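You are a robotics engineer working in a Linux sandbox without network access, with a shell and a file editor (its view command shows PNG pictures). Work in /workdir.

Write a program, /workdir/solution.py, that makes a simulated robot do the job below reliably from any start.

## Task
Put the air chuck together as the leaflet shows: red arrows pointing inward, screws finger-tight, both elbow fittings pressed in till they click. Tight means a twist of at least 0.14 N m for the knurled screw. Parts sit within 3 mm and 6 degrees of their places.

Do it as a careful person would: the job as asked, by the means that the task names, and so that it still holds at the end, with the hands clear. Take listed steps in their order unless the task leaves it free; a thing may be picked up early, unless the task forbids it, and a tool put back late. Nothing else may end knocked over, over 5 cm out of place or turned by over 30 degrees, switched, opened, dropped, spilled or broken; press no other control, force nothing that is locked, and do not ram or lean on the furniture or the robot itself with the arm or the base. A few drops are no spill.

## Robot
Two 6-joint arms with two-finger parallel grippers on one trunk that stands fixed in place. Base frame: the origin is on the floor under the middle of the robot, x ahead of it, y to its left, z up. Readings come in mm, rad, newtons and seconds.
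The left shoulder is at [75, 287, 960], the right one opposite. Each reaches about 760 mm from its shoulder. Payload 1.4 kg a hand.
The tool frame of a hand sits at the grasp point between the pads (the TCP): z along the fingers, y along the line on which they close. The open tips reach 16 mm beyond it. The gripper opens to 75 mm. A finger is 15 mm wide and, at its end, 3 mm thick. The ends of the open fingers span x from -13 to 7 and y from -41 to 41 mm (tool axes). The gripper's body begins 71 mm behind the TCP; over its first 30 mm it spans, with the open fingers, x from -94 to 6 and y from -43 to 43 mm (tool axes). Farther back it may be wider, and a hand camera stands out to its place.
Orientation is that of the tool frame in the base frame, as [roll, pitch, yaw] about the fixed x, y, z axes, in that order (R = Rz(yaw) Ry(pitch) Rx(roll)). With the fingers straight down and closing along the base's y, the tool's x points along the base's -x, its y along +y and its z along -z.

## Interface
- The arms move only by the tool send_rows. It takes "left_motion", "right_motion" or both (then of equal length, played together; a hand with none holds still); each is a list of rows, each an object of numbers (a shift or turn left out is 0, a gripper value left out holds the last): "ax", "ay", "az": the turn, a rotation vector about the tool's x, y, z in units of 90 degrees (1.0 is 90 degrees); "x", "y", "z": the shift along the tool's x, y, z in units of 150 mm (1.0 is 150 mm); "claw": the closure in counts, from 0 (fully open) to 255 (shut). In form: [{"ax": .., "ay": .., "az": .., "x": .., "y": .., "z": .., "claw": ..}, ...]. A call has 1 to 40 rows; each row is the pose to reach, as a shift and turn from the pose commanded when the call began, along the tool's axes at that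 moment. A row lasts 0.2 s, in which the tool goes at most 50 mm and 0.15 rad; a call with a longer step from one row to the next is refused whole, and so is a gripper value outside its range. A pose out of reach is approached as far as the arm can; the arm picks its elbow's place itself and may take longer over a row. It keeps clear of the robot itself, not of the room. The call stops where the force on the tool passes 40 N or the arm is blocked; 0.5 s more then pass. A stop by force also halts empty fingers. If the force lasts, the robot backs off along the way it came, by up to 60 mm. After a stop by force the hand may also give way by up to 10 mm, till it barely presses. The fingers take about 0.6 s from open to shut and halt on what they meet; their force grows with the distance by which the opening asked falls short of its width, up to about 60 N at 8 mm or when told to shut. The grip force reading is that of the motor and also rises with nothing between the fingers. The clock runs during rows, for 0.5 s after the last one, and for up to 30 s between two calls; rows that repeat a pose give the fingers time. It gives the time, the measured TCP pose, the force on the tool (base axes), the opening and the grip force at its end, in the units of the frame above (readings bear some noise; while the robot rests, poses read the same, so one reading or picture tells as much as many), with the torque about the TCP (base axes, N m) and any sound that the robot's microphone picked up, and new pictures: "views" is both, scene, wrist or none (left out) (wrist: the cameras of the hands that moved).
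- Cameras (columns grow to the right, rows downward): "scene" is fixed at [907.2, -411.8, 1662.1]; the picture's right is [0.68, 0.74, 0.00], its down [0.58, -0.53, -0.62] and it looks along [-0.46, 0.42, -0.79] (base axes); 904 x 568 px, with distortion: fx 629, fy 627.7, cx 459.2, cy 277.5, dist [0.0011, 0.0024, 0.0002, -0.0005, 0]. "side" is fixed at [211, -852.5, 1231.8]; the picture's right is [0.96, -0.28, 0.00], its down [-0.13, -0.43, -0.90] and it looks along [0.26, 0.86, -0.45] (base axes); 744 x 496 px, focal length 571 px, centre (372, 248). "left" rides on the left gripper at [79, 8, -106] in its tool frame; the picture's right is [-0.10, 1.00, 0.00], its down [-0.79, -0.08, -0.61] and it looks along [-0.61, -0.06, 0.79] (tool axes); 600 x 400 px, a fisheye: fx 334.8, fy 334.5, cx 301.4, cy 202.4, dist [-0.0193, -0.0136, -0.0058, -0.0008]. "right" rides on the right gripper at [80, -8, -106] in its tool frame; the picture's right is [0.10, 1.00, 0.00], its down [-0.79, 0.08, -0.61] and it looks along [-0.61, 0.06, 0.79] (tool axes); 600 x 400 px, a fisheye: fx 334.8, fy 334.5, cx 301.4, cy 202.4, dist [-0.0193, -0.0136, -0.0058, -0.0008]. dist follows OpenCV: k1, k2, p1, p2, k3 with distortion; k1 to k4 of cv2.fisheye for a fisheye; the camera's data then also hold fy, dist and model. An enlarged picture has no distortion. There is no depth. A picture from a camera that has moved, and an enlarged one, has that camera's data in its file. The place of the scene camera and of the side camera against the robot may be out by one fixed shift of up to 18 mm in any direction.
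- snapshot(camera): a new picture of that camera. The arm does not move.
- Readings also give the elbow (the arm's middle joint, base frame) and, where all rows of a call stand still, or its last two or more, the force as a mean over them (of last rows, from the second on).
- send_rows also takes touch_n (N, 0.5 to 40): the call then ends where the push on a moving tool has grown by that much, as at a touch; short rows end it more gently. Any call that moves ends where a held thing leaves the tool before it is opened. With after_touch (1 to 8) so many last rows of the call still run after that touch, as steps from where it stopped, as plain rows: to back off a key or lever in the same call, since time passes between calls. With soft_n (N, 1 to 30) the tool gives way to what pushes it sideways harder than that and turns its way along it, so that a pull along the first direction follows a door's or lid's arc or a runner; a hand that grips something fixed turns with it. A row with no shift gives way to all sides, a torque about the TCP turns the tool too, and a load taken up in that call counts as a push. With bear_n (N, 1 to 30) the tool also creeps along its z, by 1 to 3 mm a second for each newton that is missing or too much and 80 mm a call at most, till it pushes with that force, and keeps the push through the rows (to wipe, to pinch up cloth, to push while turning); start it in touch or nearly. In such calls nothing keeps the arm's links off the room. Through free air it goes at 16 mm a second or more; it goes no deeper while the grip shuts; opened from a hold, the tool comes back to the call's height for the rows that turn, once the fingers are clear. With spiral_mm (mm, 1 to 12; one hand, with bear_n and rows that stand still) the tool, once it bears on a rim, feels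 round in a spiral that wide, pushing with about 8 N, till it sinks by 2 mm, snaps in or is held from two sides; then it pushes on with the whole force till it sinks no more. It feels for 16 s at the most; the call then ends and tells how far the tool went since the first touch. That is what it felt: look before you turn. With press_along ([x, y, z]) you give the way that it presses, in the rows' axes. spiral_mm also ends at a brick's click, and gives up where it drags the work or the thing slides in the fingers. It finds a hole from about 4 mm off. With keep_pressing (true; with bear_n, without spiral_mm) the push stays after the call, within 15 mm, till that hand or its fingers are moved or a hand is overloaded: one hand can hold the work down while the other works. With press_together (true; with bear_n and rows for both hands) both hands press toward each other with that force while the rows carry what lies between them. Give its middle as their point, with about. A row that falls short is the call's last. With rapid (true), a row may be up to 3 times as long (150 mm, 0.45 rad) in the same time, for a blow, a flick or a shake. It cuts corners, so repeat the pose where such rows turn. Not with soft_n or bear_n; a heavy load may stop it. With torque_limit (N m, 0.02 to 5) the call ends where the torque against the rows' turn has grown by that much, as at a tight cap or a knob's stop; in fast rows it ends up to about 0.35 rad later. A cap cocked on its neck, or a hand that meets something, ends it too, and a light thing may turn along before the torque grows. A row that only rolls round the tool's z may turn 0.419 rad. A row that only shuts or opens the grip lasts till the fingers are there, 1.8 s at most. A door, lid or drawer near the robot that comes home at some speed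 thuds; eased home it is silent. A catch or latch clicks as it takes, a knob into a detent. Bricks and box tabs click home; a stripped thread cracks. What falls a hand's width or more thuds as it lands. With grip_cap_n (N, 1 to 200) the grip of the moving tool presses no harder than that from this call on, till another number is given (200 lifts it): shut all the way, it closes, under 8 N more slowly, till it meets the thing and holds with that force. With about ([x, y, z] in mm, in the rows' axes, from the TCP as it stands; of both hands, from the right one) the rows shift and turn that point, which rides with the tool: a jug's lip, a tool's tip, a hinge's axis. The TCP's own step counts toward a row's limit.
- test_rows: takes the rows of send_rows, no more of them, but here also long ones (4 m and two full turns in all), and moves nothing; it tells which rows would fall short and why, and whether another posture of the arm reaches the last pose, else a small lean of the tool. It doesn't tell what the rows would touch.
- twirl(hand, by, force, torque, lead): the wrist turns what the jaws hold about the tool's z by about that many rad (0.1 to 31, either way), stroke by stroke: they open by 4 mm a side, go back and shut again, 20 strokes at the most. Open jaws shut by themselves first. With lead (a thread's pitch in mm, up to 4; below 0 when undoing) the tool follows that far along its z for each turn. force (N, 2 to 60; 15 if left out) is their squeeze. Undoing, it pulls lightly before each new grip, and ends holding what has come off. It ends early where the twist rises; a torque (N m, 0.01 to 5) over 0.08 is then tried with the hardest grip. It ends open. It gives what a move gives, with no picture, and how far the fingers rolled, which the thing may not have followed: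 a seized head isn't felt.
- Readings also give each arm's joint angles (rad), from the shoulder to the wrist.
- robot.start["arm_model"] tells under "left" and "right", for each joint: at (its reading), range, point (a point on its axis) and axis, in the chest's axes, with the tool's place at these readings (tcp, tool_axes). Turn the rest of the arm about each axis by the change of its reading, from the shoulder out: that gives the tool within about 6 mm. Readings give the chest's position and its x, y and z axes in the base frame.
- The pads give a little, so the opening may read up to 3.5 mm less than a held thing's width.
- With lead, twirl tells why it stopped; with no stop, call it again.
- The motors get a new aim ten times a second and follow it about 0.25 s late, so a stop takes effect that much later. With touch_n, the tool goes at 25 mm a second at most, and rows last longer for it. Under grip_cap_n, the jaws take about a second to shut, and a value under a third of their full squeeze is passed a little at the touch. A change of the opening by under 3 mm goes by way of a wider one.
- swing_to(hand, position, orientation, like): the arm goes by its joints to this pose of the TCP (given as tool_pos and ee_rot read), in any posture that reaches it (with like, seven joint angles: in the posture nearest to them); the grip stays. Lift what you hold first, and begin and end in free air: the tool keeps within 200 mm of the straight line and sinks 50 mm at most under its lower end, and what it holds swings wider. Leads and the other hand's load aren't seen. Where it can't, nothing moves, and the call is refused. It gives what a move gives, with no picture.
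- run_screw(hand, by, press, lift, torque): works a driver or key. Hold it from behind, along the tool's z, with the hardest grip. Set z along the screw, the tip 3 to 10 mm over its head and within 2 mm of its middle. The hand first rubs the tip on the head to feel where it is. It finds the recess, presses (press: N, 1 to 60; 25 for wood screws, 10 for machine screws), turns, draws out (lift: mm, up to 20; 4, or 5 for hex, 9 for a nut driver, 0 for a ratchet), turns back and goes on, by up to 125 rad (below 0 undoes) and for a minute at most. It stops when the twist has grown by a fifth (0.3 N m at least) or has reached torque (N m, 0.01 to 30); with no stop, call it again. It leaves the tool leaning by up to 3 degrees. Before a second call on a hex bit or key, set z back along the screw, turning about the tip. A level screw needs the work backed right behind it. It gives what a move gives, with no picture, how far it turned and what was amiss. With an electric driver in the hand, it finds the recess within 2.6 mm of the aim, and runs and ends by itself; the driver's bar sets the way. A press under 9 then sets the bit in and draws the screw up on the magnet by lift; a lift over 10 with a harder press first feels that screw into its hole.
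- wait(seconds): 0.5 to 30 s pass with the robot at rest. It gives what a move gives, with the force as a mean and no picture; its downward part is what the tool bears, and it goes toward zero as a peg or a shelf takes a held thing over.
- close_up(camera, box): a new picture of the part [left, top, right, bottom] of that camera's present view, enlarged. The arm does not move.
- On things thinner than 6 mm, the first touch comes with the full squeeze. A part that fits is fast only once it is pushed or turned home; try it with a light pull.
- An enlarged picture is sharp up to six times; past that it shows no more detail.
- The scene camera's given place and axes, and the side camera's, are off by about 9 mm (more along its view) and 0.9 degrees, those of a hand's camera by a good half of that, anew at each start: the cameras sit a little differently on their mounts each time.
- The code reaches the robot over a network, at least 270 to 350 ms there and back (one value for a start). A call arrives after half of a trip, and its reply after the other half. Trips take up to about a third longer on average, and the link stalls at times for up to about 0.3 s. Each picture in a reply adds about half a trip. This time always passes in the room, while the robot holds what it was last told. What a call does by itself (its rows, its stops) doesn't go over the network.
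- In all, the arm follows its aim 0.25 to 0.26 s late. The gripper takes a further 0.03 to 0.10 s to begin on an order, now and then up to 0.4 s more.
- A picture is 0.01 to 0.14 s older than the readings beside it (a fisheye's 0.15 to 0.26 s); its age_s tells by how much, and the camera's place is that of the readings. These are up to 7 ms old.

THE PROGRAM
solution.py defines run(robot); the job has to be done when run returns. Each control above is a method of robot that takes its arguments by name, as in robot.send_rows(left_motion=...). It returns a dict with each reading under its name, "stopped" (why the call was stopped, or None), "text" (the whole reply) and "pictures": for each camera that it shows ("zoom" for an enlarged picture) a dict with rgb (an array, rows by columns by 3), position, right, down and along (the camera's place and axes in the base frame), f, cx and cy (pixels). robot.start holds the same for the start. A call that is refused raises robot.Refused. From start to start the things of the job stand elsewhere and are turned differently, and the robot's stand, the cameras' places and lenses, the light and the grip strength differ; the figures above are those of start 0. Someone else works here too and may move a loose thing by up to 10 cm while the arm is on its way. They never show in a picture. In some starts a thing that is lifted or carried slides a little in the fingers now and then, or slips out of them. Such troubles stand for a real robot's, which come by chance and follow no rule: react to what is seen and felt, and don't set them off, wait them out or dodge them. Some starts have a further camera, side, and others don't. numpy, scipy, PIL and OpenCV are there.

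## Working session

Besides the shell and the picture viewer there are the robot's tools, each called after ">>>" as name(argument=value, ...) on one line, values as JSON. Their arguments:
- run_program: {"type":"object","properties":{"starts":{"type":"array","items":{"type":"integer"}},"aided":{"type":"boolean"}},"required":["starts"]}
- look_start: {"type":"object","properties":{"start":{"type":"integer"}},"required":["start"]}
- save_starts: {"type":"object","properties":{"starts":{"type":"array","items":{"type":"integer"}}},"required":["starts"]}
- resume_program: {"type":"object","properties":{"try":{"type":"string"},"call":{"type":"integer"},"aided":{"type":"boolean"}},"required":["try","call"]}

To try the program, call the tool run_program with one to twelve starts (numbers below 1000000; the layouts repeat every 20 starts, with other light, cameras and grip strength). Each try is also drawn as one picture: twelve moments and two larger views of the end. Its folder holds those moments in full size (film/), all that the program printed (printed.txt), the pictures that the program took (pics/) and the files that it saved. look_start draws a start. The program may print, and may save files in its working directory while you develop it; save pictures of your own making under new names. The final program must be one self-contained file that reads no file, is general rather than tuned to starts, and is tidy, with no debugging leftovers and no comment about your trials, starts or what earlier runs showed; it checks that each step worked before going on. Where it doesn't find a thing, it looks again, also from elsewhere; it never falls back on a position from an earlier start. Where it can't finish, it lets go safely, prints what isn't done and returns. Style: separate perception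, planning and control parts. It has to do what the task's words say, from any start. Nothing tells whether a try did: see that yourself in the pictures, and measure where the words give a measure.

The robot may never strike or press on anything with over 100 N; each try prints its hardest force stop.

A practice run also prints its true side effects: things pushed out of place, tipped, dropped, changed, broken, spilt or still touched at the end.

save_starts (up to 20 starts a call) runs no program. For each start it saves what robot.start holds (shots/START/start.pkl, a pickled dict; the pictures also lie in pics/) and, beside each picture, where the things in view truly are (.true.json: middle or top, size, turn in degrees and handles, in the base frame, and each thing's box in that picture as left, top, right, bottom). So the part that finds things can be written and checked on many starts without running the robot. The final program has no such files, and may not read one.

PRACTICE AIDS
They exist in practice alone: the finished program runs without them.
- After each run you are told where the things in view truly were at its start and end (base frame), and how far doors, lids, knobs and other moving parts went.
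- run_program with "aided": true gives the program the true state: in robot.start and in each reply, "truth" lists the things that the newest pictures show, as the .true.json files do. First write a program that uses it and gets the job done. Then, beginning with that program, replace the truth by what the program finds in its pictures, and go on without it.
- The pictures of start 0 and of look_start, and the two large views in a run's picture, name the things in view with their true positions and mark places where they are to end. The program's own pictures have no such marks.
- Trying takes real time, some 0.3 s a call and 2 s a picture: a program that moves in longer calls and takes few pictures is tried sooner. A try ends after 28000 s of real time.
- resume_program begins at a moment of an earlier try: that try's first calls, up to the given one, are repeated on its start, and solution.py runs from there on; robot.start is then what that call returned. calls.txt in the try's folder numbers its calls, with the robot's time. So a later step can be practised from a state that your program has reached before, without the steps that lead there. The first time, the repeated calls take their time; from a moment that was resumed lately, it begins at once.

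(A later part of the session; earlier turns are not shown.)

```bash
cd /workdir && cat src/a_base.py src/b_arm.py src/c_track.py
```

```text
import cv2
import numpy as np
from scipy.spatial.transform import Rotation

# ======================================================================================
# Geometry helpers. Lengths are in mm; a pose is a 4 x 4 matrix.
# ======================================================================================

UP = np.array([0.0, 0.0, 1.0])
DEG = np.pi / 180


def pose(p=(0, 0, 0), R=None):
    T = np.eye(4)
    T[:3, 3] = p
    if R is not None:
        T[:3, :3] = R
    return T


def rot(v):
    return cv2.Rodrigues(np.asarray(v, float))[0]


def rotvec(R):
    return Rotation.from_matrix(R[:3, :3]).as_rotvec()


def yawed(degrees):
    return rot(UP * degrees * DEG)


def flat(x, y, z, yaw=0.0):
    return pose((x, y, z), yawed(yaw))


def yaw_of(T):
    return np.arctan2(T[1, 0] - T[0, 1], T[0, 0] + T[1, 1]) / DEG


def tilt_of(T):
    return np.arccos(np.clip(T[2, 2], -1, 1)) / DEG


def wrap(degrees, period=360.0):
    return (degrees + period / 2) % period - period / 2


def inv(T):
    return pose(-T[:3, :3].T @ T[:3, 3], T[:3, :3].T)


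def apply(T, P):
    return np.asarray(P, float) @ T[:3, :3].T + T[:3, 3]


def twist(d):
    """The pose of a shift d[:3] and a turn d[3:]."""
    return pose(d[:3], rot(d[3:]))


def untwist(T):
    return np.r_[T[:3, 3], rotvec(T)]


def shifted(T, d):
    return pose(T[:3, 3] + d, T[:3, :3])


def turned(T, v, about):
    """T turned by the rotation vector v about a point, both in the base frame."""
    R = rot(v)
    return pose(about - R @ about, R) @ T


def norm(v):
    return float(np.linalg.norm(v))


def unit(v):
    return np.asarray(v, float) / max(norm(v), 1e-9)


def spread(shift, turn):
    """Information matrix of a pose with these standard deviations (mm, degrees)."""
    s = np.r_[np.broadcast_to(shift, 3), np.broadcast_to(turn, 3) * DEG]
    return np.diag(1 / s ** 2)


# ======================================================================================
# The robot's own geometry, and its calibration from pictures of the chuck body
# ======================================================================================

UPPER_ARM, FOREARM, FOREARM_BEND, WRIST_LINK = 264.0, np.hypot(60, 245), np.arctan2(60, 245), 74.0
WRIST_IN_TOOL = np.array([-44.0, 0.0, -166.3])
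FINGERTIP = np.array([3.0, 0.0, 16.0])
FINGER_CORNER = np.array([7.0, 0.0, 16.0])
# The elbow stays well bent: near the straight, the joints' friction reads as a great force on the tool.
JOINT_LOW = np.array([-2.5, -1.4, 0.57, -1.50, 0.15, -2.02])
ELBOW_RESERVE = np.array([0, 0, 0.09, 0, 0, 0])
JOINT_HIGH = np.array([2.5, 2.0, 2.90, 1.50, 2.98, 2.02])


def tool_turn(heading, tilt):
    """Fingers down, leaning by tilt so that they point toward heading; they close on the level."""
    return yawed(heading) @ rot([0, -tilt * DEG, 0]) @ np.diag([-1.0, 1.0, -1.0])


def heading_of(T):
    return np.arctan2(-T[0, 1], T[1, 1]) / DEG


class Linkage:
    """Nominal kinematics of one arm."""

    def __init__(self, side):
        g = self.sign = 1.0 if side == 'left' else -1.0
        self.points = np.array([[60, 0, 920], [80, 0, 960], [80, 0, 1224], [20, 0, 1469], [20, 0, 1543],
                                [20, 0, 1543]]) + [0, 300 * g, 0]
        self.axes = np.array([[0, 0, -g], [0, 1, 0], [0, 1, 0], [0, 1, 0], [-g, 0, 0], [0, 1, 0]])
        R = np.array([[1, 0, 0], [0, 0, -g], [0, g, 0]])
        self.tool = pose(self.points[5] - R @ WRIST_IN_TOOL, R)

    def frames(self, q):
        """The tool's pose, and a point and the axis of each joint."""
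        R, p, points, axes = np.eye(3), np.zeros(3), [], []
        for point, axis, angle in zip(self.points, self.axes, q):
            points.append(R @ point + p)
            axes.append(R @ axis)
            R = R @ rot(axis * angle)
            p = points[-1] - R @ point
        return pose(p, R) @ self.tool, np.array(points), np.array(axes)

    def forward(self, q):
        return self.frames(q)[0]

    def jacobian(self, q, at):
        _, points, axes = self.frames(q)
        return np.vstack([np.cross(axes, at - points).T, axes.T])

    def inverse(self, T):
        """Joint angles for a tool pose; the arm comes out straight if the pose is too far."""
        g, x, z = self.sign, T[:3, 0], T[:3, 2]
        wrist = apply(T, WRIST_IN_TOOL) - self.points[0] * [1, 1, 0]
        azimuth = np.arctan2(wrist[1], wrist[0])
        out, across = yawed(azimuth / DEG)[:, :2].T
        pitch = np.arctan2(z @ out, z[2]) % (2 * np.pi)
        r = wrist @ out - 20 - WRIST_LINK * np.sin(pitch)
        h = wrist[2] - 960 - WRIST_LINK * np.cos(pitch)
        bend = np.arccos(np.clip((r * r + h * h - UPPER_ARM ** 2 - FOREARM ** 2) / (2 * UPPER_ARM * FOREARM), -1, 1))
        shoulder = np.arctan2(r, h) - np.arctan2(FOREARM * np.sin(bend), UPPER_ARM + FOREARM * np.cos(bend))
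        elbow = bend + FOREARM_BEND
        m = out * np.cos(pitch) - UP * np.sin(pitch)
        return np.array([-g * azimuth, shoulder, elbow, pitch - shoulder - elbow,
                         np.arccos(np.clip(-g * z @ across, -1, 1)), np.arctan2(-g * x @ np.cross(z, m), x @ m)])

    def weight_torques(self, q):
        """Rough torques (N m) of the arm's own weight."""
        T, P, A = self.frames(q)
        centres = np.array([(P[1] + P[2]) / 2, (P[2] + P[3]) / 2, (P[3] + P[4]) / 2, P[4], apply(T, [-44, 0, -90])])
        masses = np.triu(np.tile([1.2, 1.0, 0.5, 0.4, 0.7], (6, 1)), -1)
        levers = masses @ centres - masses.sum(1, keepdims=True) * P
        return np.sum(A * np.cross(levers, -9.81e-3 * UP), axis=1)


def joint_room(q):
    """How far the nearest joint is from its limit (rad); below zero is out of reach."""
    return float(np.min(np.minimum(q - JOINT_LOW - ELBOW_RESERVE, JOINT_HIGH - q)))


class ArmModel:
    """Where the tool and the camera truly are, given what the motors read.

    The unknowns are, per joint, an offset, a sag under weight and a play, and the camera's seat.
    """

    USUAL = np.r_[np.zeros(6), [0, 0.5, 1, 7, 7, 3], [2.4, 1.2, 0.5, 0.3, 1.6, 0.6], np.zeros(6)] * np.repeat([1e-3, 1], [18, 6])
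    SCATTER = np.r_[np.full(6, 0.04), np.array([1, 1, 2, 3, 3, 3, 1.5, 1, 1, 1.5, 1.5, 1.5]) * 1e-3, 4, 4, 8, [0.008] * 3]

    def __init__(self, side, mount):
        self.linkage = Linkage(side)
        self.nominal_mount = mount
        self.values = self.USUAL.copy()

    @property
    def mount(self):
        return self.nominal_mount @ twist(self.values[18:])

    def effects(self, q, strain):
        return np.array([np.ones(6), self.linkage.weight_torques(q), -np.tanh(strain / 0.002)])

    def true_joints(self, q, strain):
        return q + np.sum(self.effects(q, strain) * self.values[:18].reshape(3, 6), axis=0)

    def tool(self, q, strain=np.zeros(6)):
        return self.linkage.forward(self.true_joints(q, strain))

    def room(self, T):
        """How far the tool pose T keeps the joints from their limits."""
        return joint_room(self.linkage.inverse(T) - self.values[:6])

    def joints(self, T, strain=np.zeros(6)):
        """The readings at which the tool truly has the pose T."""
        q = true = self.linkage.inverse(T)
        q = q - self.values[:6]
        return q + true - self.true_joints(q, strain)


def screws_of(points, axes):
    """Twists about the origin of turns about these lines, as columns."""
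    return np.vstack([np.cross(points, axes).T, axes.T])


class Calibration:
    """Least-squares fit of both arms' models and of the chuck body's place to all sightings of it."""

    def __init__(self, models, place):
        self.models, self.sightings, self.seats = models, [], {}
        self.guess = np.r_[place, 0.0]
        self.place = self.guess.copy()

    @property
    def body(self):
        return flat(*self.place[:3], self.place[3] / DEG)

    def add(self, side, q, strain, camera_in_body, info):
        self.sightings.append((side, q, strain, camera_in_body, np.linalg.inv(info + spread(30, 10))))
        for _ in range(4 if len(self.sightings) < 12 else 1):
            self.improve()

    def add_seat(self, side, camera_in_tool, info):
        """Takes in a sighting of the hand's own fingers."""
        covariance = np.linalg.inv(info + spread(30, 10)) + np.linalg.inv(spread(0.2, 0.7))
        self.seats[side] = camera_in_tool, np.linalg.inv(covariance)
        for _ in range(2):
            self.improve()

    def improve(self):
        sides = list(self.models)
        scatter = np.r_[ArmModel.SCATTER, ArmModel.SCATTER, 60, 60, 2, 0.2]
        off = np.concatenate([self.models[s].values - ArmModel.USUAL for s in sides] + [self.place - self.guess])
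        H, pull, to_body = np.diag(scatter ** -2.0), -off / scatter ** 2, inv(self.body)
        for side, q, strain, seen, covariance in self.sightings:
            model, first = self.models[side], 24 * sides.index(side)
            T, P, A = model.linkage.frames(model.true_joints(q, strain))
            camera = to_body @ T @ model.mount
            joints = screws_of(apply(to_body, P), A @ to_body[:3, :3].T)
            J = np.zeros((6, 52))
            J[:, first:first + 18] = np.tile(joints, 3) * model.effects(q, strain).ravel()
            J[:3, first + 18:first + 21] = camera[:3, :3]
            J[:, first + 21:first + 24] = screws_of(camera[:3, 3], camera[:3, :3].T)
            J[:3, 48:51], J[5, 51] = -to_body[:3, :3], -1
            error = untwist(seen @ inv(camera))
            W = np.linalg.inv(4 * covariance + 1e-6 * joints @ joints.T + np.linalg.inv(spread(0.2, 0.05)))
            W = W / (1 + error @ W @ error / 40) if len(self.sightings) > 10 else W
            H += J.T @ W @ J
            pull += J.T @ W @ error
        for side, (seen, W) in self.seats.items():
            mount, first = self.models[side].mount, 24 * sides.index(side) + 18
            J = np.c_[np.r_[mount[:3, :3], np.zeros((3, 3))], screws_of(mount[:3, 3], mount[:3, :3].T)]
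            H[first:first + 6, first:first + 6] += J.T @ W @ J
            pull[first:first + 6] += J.T @ W @ untwist(seen @ inv(mount))
        step = np.linalg.solve(H, pull)
        for k, side in enumerate(sides):
            self.models[side].values += step[24 * k:24 * k + 24]
        self.place += step[48:]

# ======================================================================================
# Perception: fitting a shape's edges to a picture
# ======================================================================================


class View:
    """A picture without distortion, the pose of its camera, and what may hide things in it."""

    def __init__(self, picture, camera, blockers=()):
        self.rgb = np.ascontiguousarray(picture['rgb'])
        self.f = float(picture['f'])
        self.centre = np.array([picture['cx'], picture['cy']], float) - 0.5
        self.size = np.array(self.rgb.shape[1::-1])
        self.camera = camera
        self.blockers = list(blockers)
        self.kept = {}

    def project(self, P):
        X = apply(inv(self.camera), P)
        return X[..., :2] / np.maximum(X[..., 2:], 1.0) * self.f + self.centre

    def ray(self, uv):
        xy = (np.asarray(uv, float) - self.centre) / self.f
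        return np.concatenate([xy, np.ones_like(xy[..., :1])], -1) @ self.camera[:3, :3].T

    def on_level(self, uv, z):
        d = self.ray(uv)
        return self.camera[:3, 3] + d * (z - self.camera[2, 3]) / d[..., 2:]

    def contains(self, uv, margin=3):
        return np.all((uv > margin) & (uv < self.size - 1 - margin), axis=-1)

    def scale(self, point):
        """Pixels per mm at a point."""
        return self.f / norm(self.camera[:3, 3] - point)

    def slopes(self, cue, blur):
        """Gradients of a colour cue along columns and along rows."""
        if (cue, blur) not in self.kept:
            soft = cv2.GaussianBlur(cue(self.rgb.astype(np.float32)), (0, 0), blur)
            self.kept[cue, blur] = [np.atleast_3d(cv2.Sobel(soft, cv2.CV_32F, *o) / 8) for o in ((1, 0), (0, 1))]
        return self.kept[cue, blur]

    def edge_maps(self, cue, slack):
        """For eight directions: how much of an edge there is within slack pixels."""
        if (cue, slack, 'maps') not in self.kept:
            gx, gy = self.slopes(cue, 1.4 if slack > 1 else 0.7)
            maps = []
            for k in range(8):
                c, s = np.float32(np.cos(k * np.pi / 8)), np.float32(np.sin(k * np.pi / 8))
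                a, b = np.sum((gx * c + gy * s) ** 2, axis=2), np.sum((gy * c - gx * s) ** 2, axis=2)
                m = a / (a + (4 if slack > 1 else 12)) * np.exp(-b / (0.3 * a + 0.05))
                m = cv2.GaussianBlur(cv2.dilate(m, np.ones((2 * slack + 1,) * 2)), (0, 0), 0.8 * slack + 0.6)
                maps.append(np.pad((m - 0.7 * cv2.blur(m, (8 * slack + 19,) * 2))[1:-1, 1:-1], 1))
            self.kept[cue, slack, 'maps'] = np.array(maps)
        return self.kept[cue, slack, 'maps']


def sample(image, uv):
    uv = np.asarray(uv, np.float32)
    return np.atleast_3d(cv2.remap(image, uv[..., 0], uv[..., 1], cv2.INTER_LINEAR, borderMode=cv2.BORDER_REPLICATE))


def blocked(shape, start, way):
    """Which rays run into the shape's solid."""
    hit, live, gone = np.zeros(len(start), bool), np.arange(len(start)), np.full(len(start), 0.6)
    for _ in range(14):
        ahead = gone[live, None] + np.array([0, 0.4, 0.9, 1.5]) * (1 + gone[live, None] / 15)
        d = shape.distance(*np.moveaxis(start[live, None] + way[live, None] * ahead[..., None], -1, 0))
        hit[live] = d.min(1) < -0.25
        gone[live] = ahead[:, -1] + np.maximum(d[:, -1], 0.6 + gone[live] / 20)
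        live = live[~hit[live] & (gone[live] < 170)]
        if not len(live):
            break
    return hit


def unhidden(eye, P, solids):
    """Which points can be seen from the eye; solids are (shape, pose) pairs."""
    seen = np.ones(len(P), bool)
    for shape, T in solids:
        index = np.flatnonzero(seen)
        start = apply(inv(T), P[index])
        way = apply(inv(T), eye) - start
        way /= np.linalg.norm(way, axis=1, keepdims=True)
        along = -np.einsum('ij,ij->i', start - shape.middle, way)
        closest = start - shape.middle + way * np.maximum(along, 0)[:, None]
        near = np.linalg.norm(closest, axis=1) < shape.radius
        if near.any():
            seen[index[near][blocked(shape, start[near], way[near])]] = False
    return seen


def in_sight(view, P, solids):
    seen = view.contains(view.project(P))
    seen[seen] = unhidden(view.camera[:3, 3], P[seen], solids)
    return seen


def visible_edges(view, shape, T, others=()):
    P, D, W = shape.edges(apply(inv(T), view.camera[:3, 3]))
    seen = in_sight(view, apply(T, P), [(shape, T), *view.blockers, *others])
    return P[seen], D[seen], W[seen]


def project_edges(view, T, P, D):
    """Pixels and picture normals of edge points, and how a twist of T moves them along those."""
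    M = inv(view.camera) @ T
    X, tangent = apply(M, P), D @ M[:3, :3].T
    depth = np.maximum(X[:, 2:], 1.0)
    xy = X[:, :2] / depth
    t = tangent[:, :2] - xy * tangent[:, 2:]
    n = np.c_[-t[:, 1], t[:, 0]] / np.maximum(np.linalg.norm(t, axis=1, keepdims=True), 1e-6)
    g = (np.c_[n, -np.sum(n * xy, 1)] * view.f / depth) @ M[:3, :3]
    return xy * view.f + view.centre, n, np.c_[g, np.cross(P, g)]


def edge_peaks(view, cue, uv, n, reach, blur):
    """Along each normal: the offsets of gradient peaks and their weights, from 0 to 1."""
    offsets = np.arange(-reach - 1, reach + 1.01, 0.5)
    t = np.c_[-n[:, 1], n[:, 0]]
    gx, gy = view.slopes(cue, blur)
    across = along = 0
    for side in (-1.5, 0, 1.5):
        at = (uv + t * side)[:, None] + n[:, None] * offsets[:, None]
        a, b = sample(gx, at), sample(gy, at)
        across = across + a * n[:, None, :1] + b * n[:, None, 1:]
        along = along + a * t[:, None, :1] + b * t[:, None, 1:]
    if across.shape[2] == 1:
        across = np.maximum(across, 0)
    s, c = np.linalg.norm(across, axis=2) / 5.2, np.linalg.norm(along, axis=2) / 5.2
    left, mid, right = s[:, :-2], s[:, 1:-1], s[:, 2:]
    peak = (mid > left) & (mid >= right)
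    fine = 0.25 * (left - right) / np.minimum(left - 2 * mid + right, -1e-6)
    strength = mid ** 2 / (mid ** 2 + (1.6 / blur) ** 2)
    straight = np.exp(-(c[:, 1:-1] / (mid + 0.3)) ** 2 / 0.3)
    return offsets[1:-1] + np.where(peak, fine, 0), np.where(peak, strength * straight, 0)


def match(offsets, weights, moved, width):
    """Mean offset of the peaks near each edge point, and how sure that is."""
    d = offsets - moved[:, None]
    w = weights * np.exp(-0.5 * (d / width) ** 2)
    total = w.sum(1)
    return (w * d).sum(1) / np.maximum(total, 1e-9), total / (total + 0.25)


class Fit:
    """A fitted pose, its information matrix, and which of the count of visible edge points were found.

    share is the share of all of them; least is that of those which run in the picture's worst direction.
    """

    def __init__(self, T, info, found, normals):
        self.T, self.info, self.count = T, info, len(found)
        self.share = float(found.sum() / max(self.count, 1) / 0.75)
        shares = np.linalg.solve(normals.T @ normals + 0.1 * np.eye(2), normals.T @ (normals * found[:, None]))
        self.least = float(np.linalg.eigvals(shares).real.min() / 0.75)


def fit_shape(views, shape, T0, prior, reach=2.5, others=(), start=None):
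    """Refines the pose T0 (prior: its information matrix); edges may lie reach mm off."""
    views = views if isinstance(views, list) else [views]
    T = (T0 if start is None else start).copy()
    scales = [v.scale(apply(T, shape.middle)) for v in views]
    info, found, normals = np.zeros((6, 6)), [np.zeros(0)], np.zeros((0, 2))
    widths = np.geomspace(reach / 2, shape.rough, int(np.ceil(np.log(reach / 2 / shape.rough) / np.log(1.7))) + 1)
    for stage, width_mm in enumerate(widths):
        if stage in (0, 2):
            edges = [visible_edges(v, shape, T, others) for v in views]
        terms = []
        for view, scale, (P, D, W) in zip(views, scales, edges):
            if len(P) < 6:
                continue
            width = max(width_mm * scale, 0.7)
            uv, n, J = project_edges(view, T, P, D)
            blur = 0.7 if width < 3 else 1.4
            terms.append((n, J, W, width, *edge_peaks(view, shape.cue, uv, n, int(2.5 * width + 2), blur)))
        if not terms:
            break
        d, off = np.zeros(6), untwist(inv(T0) @ T)
        for _ in range(6):
            info, pull, found = np.zeros((6, 6)), np.zeros(6), []
            for _, J, W, width, offsets, weights in terms:
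                error, sure = match(offsets, weights, J @ d, width)
                w = W * sure / (1.0 + 0.5 * width) ** 2
                info += J.T @ (J * w[:, None])
                pull += J.T @ (w * error)
                found.append(sure)
            d += np.linalg.solve(info + prior, pull - prior @ (off + d))
        T = T @ twist(d)
        normals = np.vstack([term[0] for term in terms])
    return Fit(T, info, np.concatenate(found), normals)


def score_places(view, shape, T, shifts, step, others=()):
    """How well the picture's edges agree with the shape at each shift of the pose T."""
    P, D, _ = visible_edges(view, shape, T, others)
    if len(P) < 6:
        return np.zeros(len(shifts))
    P, D = (a[np.linspace(0, len(a) - 1, min(len(a), 160)).astype(int)] for a in (P, D))
    n = project_edges(view, T, P, D)[1]
    bins = np.round(np.arctan2(n[:, 1], n[:, 0]) / np.pi * 8).astype(int) % 8
    X, S = apply(inv(view.camera) @ T, P).astype(np.float32), (shifts @ view.camera[:3, :3]).astype(np.float32)
    zoom = np.float32(view.f) / np.maximum(X[:, 2] + S[:, 2:], 1)
    u, v = (np.clip((X[:, k] + S[:, k, None]) * zoom + float(view.centre[k] + 0.5), 0, int(view.size[k]) - 1).astype(np.int32)
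            for k in (0, 1))
    maps = view.edge_maps(shape.cue, int(step * view.scale(apply(T, shape.middle)) * 0.3))
    return maps.take((bins.astype(np.int32) * maps.shape[1] + v) * maps.shape[2] + u).mean(1)


def level_grid(xs, ys):
    return np.stack([*np.meshgrid(xs, ys), np.zeros((len(ys), len(xs)))], -1).reshape(-1, 3)


def distinct(scored, gap, keep, turn=7):
    """The best poses among (score, pose) pairs that differ by more than gap mm or turn degrees."""
    best = []
    for _, T in sorted(scored, key=lambda pair: -pair[0]):
        if all(norm(T[:3, 3] - B[:3, 3]) > gap or norm(rotvec(T @ inv(B))) > turn * DEG for B in best):
            best.append(T)
            if len(best) == keep:
                break
    return best


def search_shape(view, shape, T0, span, yaws=(0,), step=2.0, others=(), keep=3, level=True):
    """The best poses among turns of T0 by yaws and shifts by up to span mm, level or else across the view."""
    side = np.arange(-span, span + step / 2, step)
    shifts, scored = level_grid(side, side) @ (np.eye(3) if level else view.camera[:3, :3].T), []
    for yaw in yaws:
        T = turned(T0, UP * yaw * DEG, apply(T0, shape.middle))
        score = score_places(view, shape, T, shifts, step, others)
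        scored += [(score[i], shifted(T, shifts[i])) for i in np.argsort(-score)[:12]]
    return distinct(scored, 1.5 * step, keep)
```

```bash
cd /workdir && cat src/e_kinds.py src/e_plan.py
```

```text
# ======================================================================================
# The kinds of part: how each is recognised, held and seated
# ======================================================================================

TRAY, RAILS = Body.BENCH + 18, Body.BENCH + 14


class Hold:
    """Where the point tip of the fingers goes on an upright part, their heading, and its width between them.

    short is how far above its seat the part must be let go, because the fingers are in the way. With snug, the part
    is lowered that far short of its seat and then pushed that way against a wall. A hold that is unsure is avoided.
    """

    def __init__(self, point, heading, width, tip=FINGERTIP, short=0.0, snug=(0, 0, 0), unsure=False):
        self.point, self.heading, self.width = np.array(point, float), heading, width
        self.tip, self.short, self.snug, self.unsure = tip, short, np.array(snug, float), unsure

    def spans(self, opening):
        """Whether shut fingers with this opening have the part between them."""
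        return abs(opening + 1 - self.width) < 3.5


class Kind:
    """A kind of part.

    colour shows at the marks. period is the turn (degrees) after which it is the same, 0 if it is round; decoy is a
    turn after which it looks nearly the same. level is the height at which it is laid out. depth is how far it sinks
    into its seat, and of that it takes force or turning for the last proud mm. weight and squeeze are in N. tumbles
    are the turns (degrees about x and y) by which it may come to rest otherwise than upright. foot is the middle of
    what enters the seat.
    """

    def __init__(self, name, shape, colour, marks, holds, level, depth, weight, period=0, decoy=0, proud=0, squeeze=200,
                 tumbles=(), foot=(0, 0, 0)):
        self.name, self.shape, self.colour, self.marks = name, shape, colour, np.array(marks, float)
        self.holds, self.level, self.depth, self.weight = holds, level, depth, weight
        self.period, self.decoy, self.proud, self.squeeze, self.foot = period, decoy, proud, squeeze, foot
        self.points = np.vstack([shape.edges(eye)[0] for eye in 300 * np.array([[1, 1, 1], [-1, -1, -1], [1, -1, 0.1]])])
        turns = [pose(R=rot(np.array([*turn, 0]) * DEG)) for turn in tumbles]
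        self.tumbles = [shifted(T, -apply(T, shape.middle) * [1, 1, 0] - UP * apply(T, self.points)[:, 2].min()) for T in turns]
        self.rests = [np.eye(4)] * (not proud) + self.tumbles

    @property
    def big(self):
        return self.shape.radius > 40

    @property
    def grain(self):
        return 4.0 if self.big else 1.5

    @property
    def plain(self):
        """The share of its edges from which a fit leaves no doubt."""
        return 0.72 if self.big else 0.8

    def likenesses(self):
        """Turns about its axis that leave the part as it is."""
        return [flat(0, 0, 0, yaw) for yaw in np.arange(0, 360, self.period or (10 if self.big else 5))]

    def misfit(self, T, goal):
        """How far the part's middle (mm) and its turn (degrees) in the pose T are from the pose goal."""
        X, middle = inv(goal) @ T, self.shape.middle
        yaw = wrap(yaw_of(X), self.period) if self.period else 0
        return apply(X, middle) - middle, np.hypot(tilt_of(X), yaw)


SPRING = Kind('spring', Spring(), is_green, [(0, 0, 10)], [Hold((0, 0, 13), 0, 16)], TRAY, 4.8, 0.1, squeeze=25,
              tumbles=[(0, 90)])
PISTON = Kind('piston', Piston(), is_yellow, [(30, 0, 6), (-30, 0, 6)], [Hold((0, 0, 10.5), 0, 46)], Body.BENCH, 29, 3.4)
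SLIDE = Kind('slide', Slide(), is_red, [(-9, 0, 12.5)],
             [Hold((x, 0, 6), h, 16, snug=(2.2, 0, 0), unsure=True) for x in (-4, -12) for h in (0, 180)]
             + [Hold((0, -2.5 * a, 6.3), 90 * a, 52, FINGER_CORNER, 6.4, (1.2, 0, 0)) for a in (1, -1)],
             TRAY, 12.7, 0.7, period=360, decoy=180, tumbles=[(90, 0), (-90, 0), (180, 0)], foot=(17, 0, 0))
RING = Kind('ring', Ring(), is_red, [(74, 0, 6), (-74, 0, 6), (0, 74, 6), (0, -74, 6)],
            [Hold((-3, 73.5 * a, 1), 0, 5, FINGER_CORNER, 6, (0, 0.3 * a, 0)) for a in (1, -1)], RAILS, 6, 0.2, squeeze=40)
COVER = Kind('cover', Cover(), is_dark, [(25, 25, 10), (-25, -25, 10)],
             [Hold(yawed(h) @ [0, y, 4.5], h, 55) for h in range(-90, 90, 10) for y in (47.5, -47.5)],
             RAILS, 8, 4.3, period=180, decoy=90)
SCREW = Kind('screw', Screw(), is_dark, [(0, 0, 28)], [Hold((0, 0, 22), 0, 20)], TRAY - 12, 17, 0.3, proud=7,
             tumbles=[(0, 90), (0, 180)])
BLOCK = Kind('block', Block(), is_grey, [(0, 0, 22)], [Hold((0, 0, 11), 0, 12), Hold((0, 0, 11), 90, 24)],
             TRAY, 5, 0.4, period=180, tumbles=[(90, 0), (0, 90)])
ELBOW = Kind('elbow', Elbow(), is_white, [(0, 0, 22)],
             [Hold((0, 0, 9), 0, 14)] + [Hold((-5.75, 0, 12), h, 25.5, unsure=True) for h in (90, -90)],
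             TRAY, 11, 0.1, period=360, proud=5, tumbles=[(90, 0), (-90, 0)])
KINDS = [SPRING, SLIDE, RING, PISTON, COVER, SCREW, ELBOW, BLOCK]


class Thing:
    """One part and where it was last seen.

    It is handed if a hand has put it there, astray if it has fallen there, and fast if it can no longer be lifted.
    bumps are solids that fingers have come down on beside it.
    """

    def __init__(self, kind, T, share=0.0):
        self.kind, self.T, self.share = kind, T, share
        self.doubt = np.eye(3) * 9.0
        self.handed = self.astray = self.fast = False
        self.bumps = []

    @property
    def tumbled(self):
        return bool(tilt_of(self.T) > 35)

    @property
    def ground(self):
        """The height of the surface that it rests on, or that it sticks in."""
        if self.kind.proud and not self.tumbled:
            return self.T[2, 3] + (12 if self.kind is SCREW else 0)
        return apply(self.T, self.kind.points)[:, 2].min()

    @property
    def middle(self):
        return apply(self.T, self.kind.shape.middle)

    @property
    def solid(self):
        return self.kind.shape, self.T

    def update(self, fit, eye):
        """Takes in a new sighting, which says little about the distance from its camera."""
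        shape = self.kind.shape
        seen = apply(fit.T, shape.middle)
        error, ray = seen - self.middle, unit(seen - eye)
        doubt = 0.1 * np.eye(3) + np.outer(ray, ray) * (0.3 + shape.rough * norm(seen - eye) / shape.radius) ** 2
        moved = norm(np.cross(error, ray)) > 5 and error @ np.linalg.solve(self.doubt + doubt, error) > 16
        before = self.doubt + np.eye(3) * (100 if moved else 0.4)
        gain = before @ np.linalg.inv(before + doubt)
        self.T, self.doubt, self.share = shifted(fit.T, gain @ error - error), before - gain @ before, fit.share


# ======================================================================================
# Perception: finding loose parts
# ======================================================================================


def spots_in(kind, x0, x1, y0, y1, z):
    """A level grid of rows and columns that is fine enough to find a kind of part on it."""
    xs, ys = np.arange(x0, x1, kind.grain), np.arange(y0, y1, kind.grain)
    return (level_grid(xs, ys) + UP * z).reshape(len(ys), len(xs), 3)


def scan(view, kind, rest, spots, others=(), keep=6, alone=False):
    """Likely poses of a kind that lies like the pose rest, shifted to one of the spots and turned about the upright.

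    With alone, only patches of its colour that are not much larger than itself are tried.
    """
    shape, upright, spots = kind.shape, tilt_of(rest) < 10, spots.reshape(-1, 3)
    step, tile, turn = kind.grain, 48 if alone else 120, 20 if kind.big else 12
    scale = view.scale(spots.mean(0))
    shiny = not upright and kind in (SLIDE, BLOCK)
    gate = (kind.colour(cv2.blur(view.rgb, (3, 3)).astype(np.float32)) | shiny).astype(np.uint8)
    if alone:
        _, labels, stats, _ = cv2.connectedComponentsWithStats(gate)
        gate[(stats[:, 2:4].max(1) > 70 * scale)[labels]] = 0
    gate = cv2.dilate(gate, np.ones((2 * int(scale * step) + 3,) * 2))
    tiles, scored = np.floor(spots[:, :2] / tile) @ [1, 1000], []
    for shifts in (spots[tiles == k] for k in np.unique(tiles)):
        for yaw in np.arange(0, (kind.period if upright else 360) or 1, turn):
            T = flat(0, 0, 0, yaw) @ rest
            uv = view.project(apply(T, kind.marks) + shifts[:, None])
            at = np.clip(uv, 0, view.size - 1).astype(int)
            marked = shifts[(view.contains(uv) & (gate[at[..., 1], at[..., 0]] > 0)).mean(1) >= 0.5]
            if len(marked):
                centre = marked[len(marked) // 2]
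                score = score_places(view, shape, shifted(T, centre), marked - centre, step, others)
                scored += [(score[i], shifted(T, marked[i])) for i in np.argsort(-score)[:40:4] if score[i] > 0.06]
    return distinct(scored, shape.radius, keep, turn=181)


def fit_part(views, kind, T, prior, reach, others):
    """Fits a part's edges; a slide's fit counts for less where its arrow would show but no red does."""
    fit = fit_shape(views, kind.shape, T, prior, reach, others)
    arrow = apply(fit.T, kind.marks + UP * 0.2)
    for view in views if kind is SLIDE else ():
        faces = unit(view.camera[:3, 3] - arrow[0]) @ fit.T[:3, 2] > 0.25
        if faces and in_sight(view, arrow, [*view.blockers, *others])[0]:
            red = is_red(sample(view.rgb, view.project(arrow)[None]).astype(np.float32)).any()
            fit.share += (0.05 if red else -0.3) / len(views)
    return fit


def refine(view, kind, T, others=(), span=3.0, turn=10, height=2.0, lean=0.7):
    """The best fit of a resting thing near the pose T."""
    turns = kind.period or tilt_of(T) > 10
    yaws = np.arange(-turn, turn + 1, 5) if turns else [0]
    starts = search_shape(view, kind.shape, T, span, yaws, 2.0 if kind.big else 1.0, others)
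    if kind.decoy and turn:
        starts += [turned(S, S[:3, 2] * kind.decoy * DEG, apply(S, kind.shape.middle)) for S in starts]
    doubt = [6, 6, height], [lean, lean, 8 if turns else 0.01]
    fits = [fit_part([view], kind, S, prior_about(S, pose(S[:3, 3]), *doubt), 4 if kind.big else 2, others) for S in starts]
    return max(fits, key=lambda fit: fit.share)


def refine_askew(view, kind, fit, others):
    """A better fit, if there is one, of a thing that may lean on something."""
    for lean in (14, 7, 3.5) if fit.share > 0.25 else ():
        middle, fits = apply(fit.T, kind.shape.middle), [fit]
        for heading in range(0, 360, 60):
            S = turned(fit.T, yawed(heading)[0] * lean * DEG, middle)
            S = search_shape(view, kind.shape, S, 6 if kind.big else 2, step=2.0 if kind.big else 1.0, others=others)[0]
            fits.append(fit_part([view], kind, S, prior_about(S, pose(middle), 8, 6), 5 if kind.big else 2.5, others))
        best = max(fits, key=lambda f: f.share)
        fit = best if best.share > fit.share + 0.05 else fit
    return fit


def level_solid(z):
    """A table top at height z, as a solid."""
    return Slab(), pose((0, 0, z))


def prior_about(T, frame, shift, turn):
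    """Information on the pose T, from standard deviations along and about the axes of another frame."""
    X = inv(frame) @ T
    R = X[:3, :3]
    carry = np.block([[R, np.cross(X[:3, 3], R.T).T], [np.zeros((3, 3)), R]])
    return carry.T @ spread(shift, turn) @ carry


# ======================================================================================
# Planning: grips, clearances, view points and paths
# ======================================================================================


ARM_GAP = 24.0


def distances(points, solids, enough=30.0):
    """The distance of each point from (shape, pose) solids, up to enough."""
    least = np.full(len(points), float(enough))
    for shape, T in solids:
        P = apply(inv(T), points)
        near = np.linalg.norm(P - shape.middle, axis=1) < shape.radius + enough
        if near.any():
            least[near] = np.minimum(least[near], shape.distance(*P[near].T))
    return least


def clearance(points, solids, enough=30.0):
    return float(distances(points, solids, enough).min())


def arm_balls(model, q, width):
    """Centres and radii of balls that cover an arm from its elbow to its fingertips."""
    T, P, _ = model.linkage.frames(q + model.values[:6])
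    w = width / 2
    hand = [(0, w, 5), (0, -w, 5), (-15, w, -25), (-15, -w, -25), (-40, 30, -65), (-40, -30, -65), (-44, 0, -100),
            (-44, 0, -145), (85, 0, -112), (35, 0, -118)]
    centres = np.vstack([apply(T, hand), P[4], np.linspace(P[3], P[2], 5)])
    return centres, np.array([14, 14, 28, 28, 48, 48, 62, 50, 32, 25, 50, 50, 45, 45, 45, 50])


def balls_gap(a, b):
    return float(np.min(np.linalg.norm(a[0][:, None] - b[0], axis=2) - a[1][:, None] - b[1]))


def grip_pose(hold, tilt):
    """The tool's pose in the part's frame."""
    R = tool_turn(hold.heading, tilt)
    return pose(hold.point - R @ hold.tip, R)


class Grip:
    """One arm's way to hold a kind of part; T is the tool's pose in the part's frame."""

    def __init__(self, side, model, hold, tilt, hull):
        self.side, self.model, self.hold, self.tilt, self.hull = side, model, hold, tilt, hull
        self.T = grip_pose(hold, tilt)
        self.cost = 0.7 + 0.4 * np.sin(tilt * DEG) ** 2 + hold.unsure

    def resembles(self, other, within=8):
        return self.side == other.side and self.hold is other.hold and abs(self.tilt - other.tilt) <= within


def all_grips(models, kind, tilts):
    hulls = {(side, hold.width): Gripper(hold.width + 3.2).hull(model.mount)
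             for side, model in models.items() for hold in kind.holds}
    return [Grip(side, model, hold, tilt, hulls[side, hold.width])
            for side, model in models.items() for hold in kind.holds for tilt in tilts]


class Place:
    """Where a part lies or is to go, what stands round it, and how high the hand has to rise from there."""

    def __init__(self, kind, T, solids, rise, seat=False):
        self.poses = np.array([T @ turn for turn in kind.likenesses()])
        self.solids, self.rise, self.seat = solids, rise, seat

    def tool(self, grip, T):
        """The tool's pose here; where the fingers are meant to end on the chuck, a little above that."""
        return shifted(T @ grip.T, UP * (grip.hold.short + 4) * (self.seat and grip.hold.short > 0))

    def gap(self, tool, hull):
        return min(clearance(apply(shifted(tool, UP * z), hull), self.solids, 7) for z in (0, 10, 22))

    def stance(self, grip):
        """The best of the part's like poses for a grip, after how awkward it is."""
        down = self.poses[:, 2, :3] @ grip.T[:3, :3]
        reachable, best = [], (np.inf, None)
        for T in self.poses[(np.abs(down[:, 1]) < 0.45) & (down[:, 2] < -0.5)]:
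            tool = self.tool(grip, T)
            room = grip.model.room(tool)
            room = min(room, grip.model.room(shifted(tool, UP * self.rise * 0.7)) + 0.09) if room > 0.02 else room
            if room > 0.02:
                across = T[1, 3] * grip.model.linkage.sign < -110
                awkward = 0.1 * abs(tool[0, 1]) + abs(tool[2, 1]) + across
                reachable.append((0.7 - 0.7 * np.tanh(room / 0.3) + awkward, T, tool))
        for strain, T, tool in sorted(reachable, key=lambda r: r[0]):
            if strain < best[0] - 0.02:
                gap = self.gap(tool, grip.hull)
                cost = strain + 2 - 2 * np.tanh(gap / 3)
                if gap > 0.3 and cost < best[0]:
                    best = (cost, T)
        return best


class Stance:
    """The pose in which a grip takes or leaves a part at a place; there each finger opens by spare mm."""

    def __init__(self, place, grip):
        self.T = place.stance(grip)[1]
        spares = np.array([1.6, 2.7, 4, 5.5, 7])
        hulls = [Gripper(grip.hold.width + 2 * spare).hull(grip.model.mount) for spare in spares]
        gaps = np.array([place.gap(place.tool(grip, self.T), hull) for hull in hulls])
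        self.spare = spares[gaps >= np.minimum(gaps[0] - 0.3, spares - 1)].max()


class Move:
    """A grip that takes a part from one place to another; last tells whether that is its seat.

    The hand arrives as if it held the part by the grip as_if. If that is another, the part leans and is left to topple.
    """

    def __init__(self, kind, grip, start, end, as_if):
        self.grip, self.start, self.end, self.last = grip, Stance(start, grip), Stance(end, as_if), end.seat
        leaning = self.end.T @ as_if.T @ inv(grip.T)
        lows = [apply(T, kind.points)[:, 2].min() for T in (self.end.T, leaning)]
        self.arrival = shifted(leaning, UP * (lows[0] - lows[1]))


def plan_route(kind, grips, start, goal, spots, most, topple=0):
    """The first Move of the easiest way from the place start to goal, with up to most stops at spots; or None.

    At a stop, the part may be let go leaning by up to topple degrees.
    """
    own = np.array([grip.cost for grip in grips])
    first, last = (np.array([place.stance(grip)[0] for grip in grips]) for place in (start, goal))
    first += own
    k = np.argmin(first + last)
    best, least = (grips[k], start, goal, grips[k]), first[k] + last[k]
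    if least > 2.3 and spots and most and np.isfinite(first.min()):
        useful = np.isfinite(np.minimum(first, last)) | (most > 1)
        table = np.array([[spot.stance(grip)[0] if use else np.inf for grip, use in zip(grips, useful)] for spot in spots])
        lean = np.array([[abs(a.tilt - b.tilt) / 20 if a.resembles(b, topple) else np.inf for a in grips] for b in grips])
        arrive, onward = np.array([np.min(costs + lean, axis=1) for costs in table]), last
        for _ in range(most):
            via = arrive + np.min(table + own + onward, axis=1, keepdims=True)
            spot, k = np.unravel_index(np.argmin(via + first), via.shape)
            if via[spot, k] + first[k] < least:
                best, least = (grips[k], start, spots[spot], grips[np.argmin(table[spot] + lean[k])]), via[spot, k] + first[k]
            onward = via.min(0)
    say('route cost %.2f' % least)  #DBG
    return Move(kind, *best) if np.isfinite(least) else None


def plan_strokes(models, hold, T, solids):
    """The arm, tilt and the two headings between which a held screw at the pose T is turned farthest."""
    best = (0, None)
    for side, model in models.items():
        hull = Gripper(hold.width + 9).hull(model.mount)
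        for tilt in range(16, 53, 4):
            run = []
            for heading in range(130, -131, -5):
                tool = pose(T[:3, 3], yawed(heading)) @ grip_pose(hold, tilt)
                easy = model.room(tool) > 0.06
                run = run + [heading] if easy and clearance(apply(tool, hull), solids, 3) > 1.5 else []
                if len(run) - tilt / 20 > best[0]:
                    best = (len(run) - tilt / 20, (side, tilt, run[0], run[-1]))
    return best[1]


def look_pose(model, target, distance, heading, elevation, above=15):
    """The tool pose whose camera sees the target that many degrees above the picture's middle."""
    R = tool_turn(heading, 52.3 + above - elevation)
    way = yawed(heading) @ [np.cos(elevation * DEG), 0, -np.sin(elevation * DEG)]
    return pose(target - distance * way - R @ model.mount[:3, 3], R)


def share_shown(eye, shape, T, solids):
    """How much of a part's near side can be seen from the eye."""
    P = shape.edges(apply(inv(T), eye))[0]
    P = apply(T, P[::1 + len(P) // 80])
    own = unhidden(eye, P, [(shape, T)])
    return unhidden(eye, P[own], solids).sum() / max(own.sum(), 1)


def plan_look(model, shape, T, solids, other_arm, other_eye, shunned, ranges):
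    """The tool pose from which most of a part shows, if given then across another camera's line of sight."""
    target, best = apply(T, shape.middle), (0, None)
    hull = Gripper(75).hull(model.mount)[::3]
    for distance in ranges:
        for heading in range(-105, 106, 15):
            for elevation in (23, 33, 43, 53, 63, 73):
                tool = look_pose(model, target, distance, heading, elevation)
                eye = (tool @ model.mount)[:3, 3]
                merit = (260 / distance) ** 0.4 * (1 + elevation / 150)
                if other_eye is not None:
                    merit *= norm(np.cross(unit(eye - target), unit(other_eye - target)))
                if merit < best[0] or model.room(tool) < 0.08 or any(norm(eye - e) < 70 for e in shunned):
                    continue
                balls = arm_balls(model, model.joints(tool), 75)
                if balls_gap(balls, other_arm) > ARM_GAP + 2 and clearance(apply(tool, hull), solids) > 25:
                    merit *= share_shown(eye, shape, T, [*solids, (Gripper(75), tool)])
                    best = max(best, (merit, tool), key=lambda b: b[0])
    return best[1]


def within_limits(q):
    return np.clip(q, JOINT_LOW + 0.01, JOINT_HIGH - 0.01)


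def plan_path(model, q0, q1, points, solids):
    """Joint angles from q0 to q1, over an arch that is nowhere higher than it takes to keep points clear."""
    def gap(q):
        return clearance(apply(model.tool(q), points), solids)

    def at_height(q, z):
        T = model.tool(q)
        return within_limits(model.joints(shifted(T, UP * (z - T[2, 3]))))

    A, B = model.tool(q0), model.tool(q1)
    n = int(max(norm(A[:3, 3] - B[:3, 3]) / 20, np.abs(q1 - q0).max() / 0.1)) + 2
    ends, steps, line = [min(gap(q) - 1, 15) for q in (q0, q1)], np.arange(n), np.linspace(q0, q1, n)
    wanted = np.minimum(np.minimum(ends[0] + 4 * steps, ends[1] + 4 * steps[::-1]), 15)
    heights = np.linspace(A[2, 3], B[2, 3], n)
    for k in steps:
        while heights[k] < min(A[2, 3], B[2, 3]) + 140 and gap(at_height(line[k], heights[k])) < wanted[k]:
            heights[k] += 7
    heights = np.minimum(np.maximum.accumulate(heights), np.maximum.accumulate(heights[::-1])[::-1])
    heights = np.max(heights - 12 * np.maximum(np.abs(steps - steps[:, None]) - 1, 0), axis=1)
    up = [at_height(q0, z) for z in np.arange(A[2, 3], heights[0] - 1, 8)]
    down = [at_height(q1, z) for z in np.arange(B[2, 3], heights[-1] - 1, 8)][::-1]
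    return np.array([q0, *up[1:], *map(at_height, line, heights), *down[:-1], q1])
```

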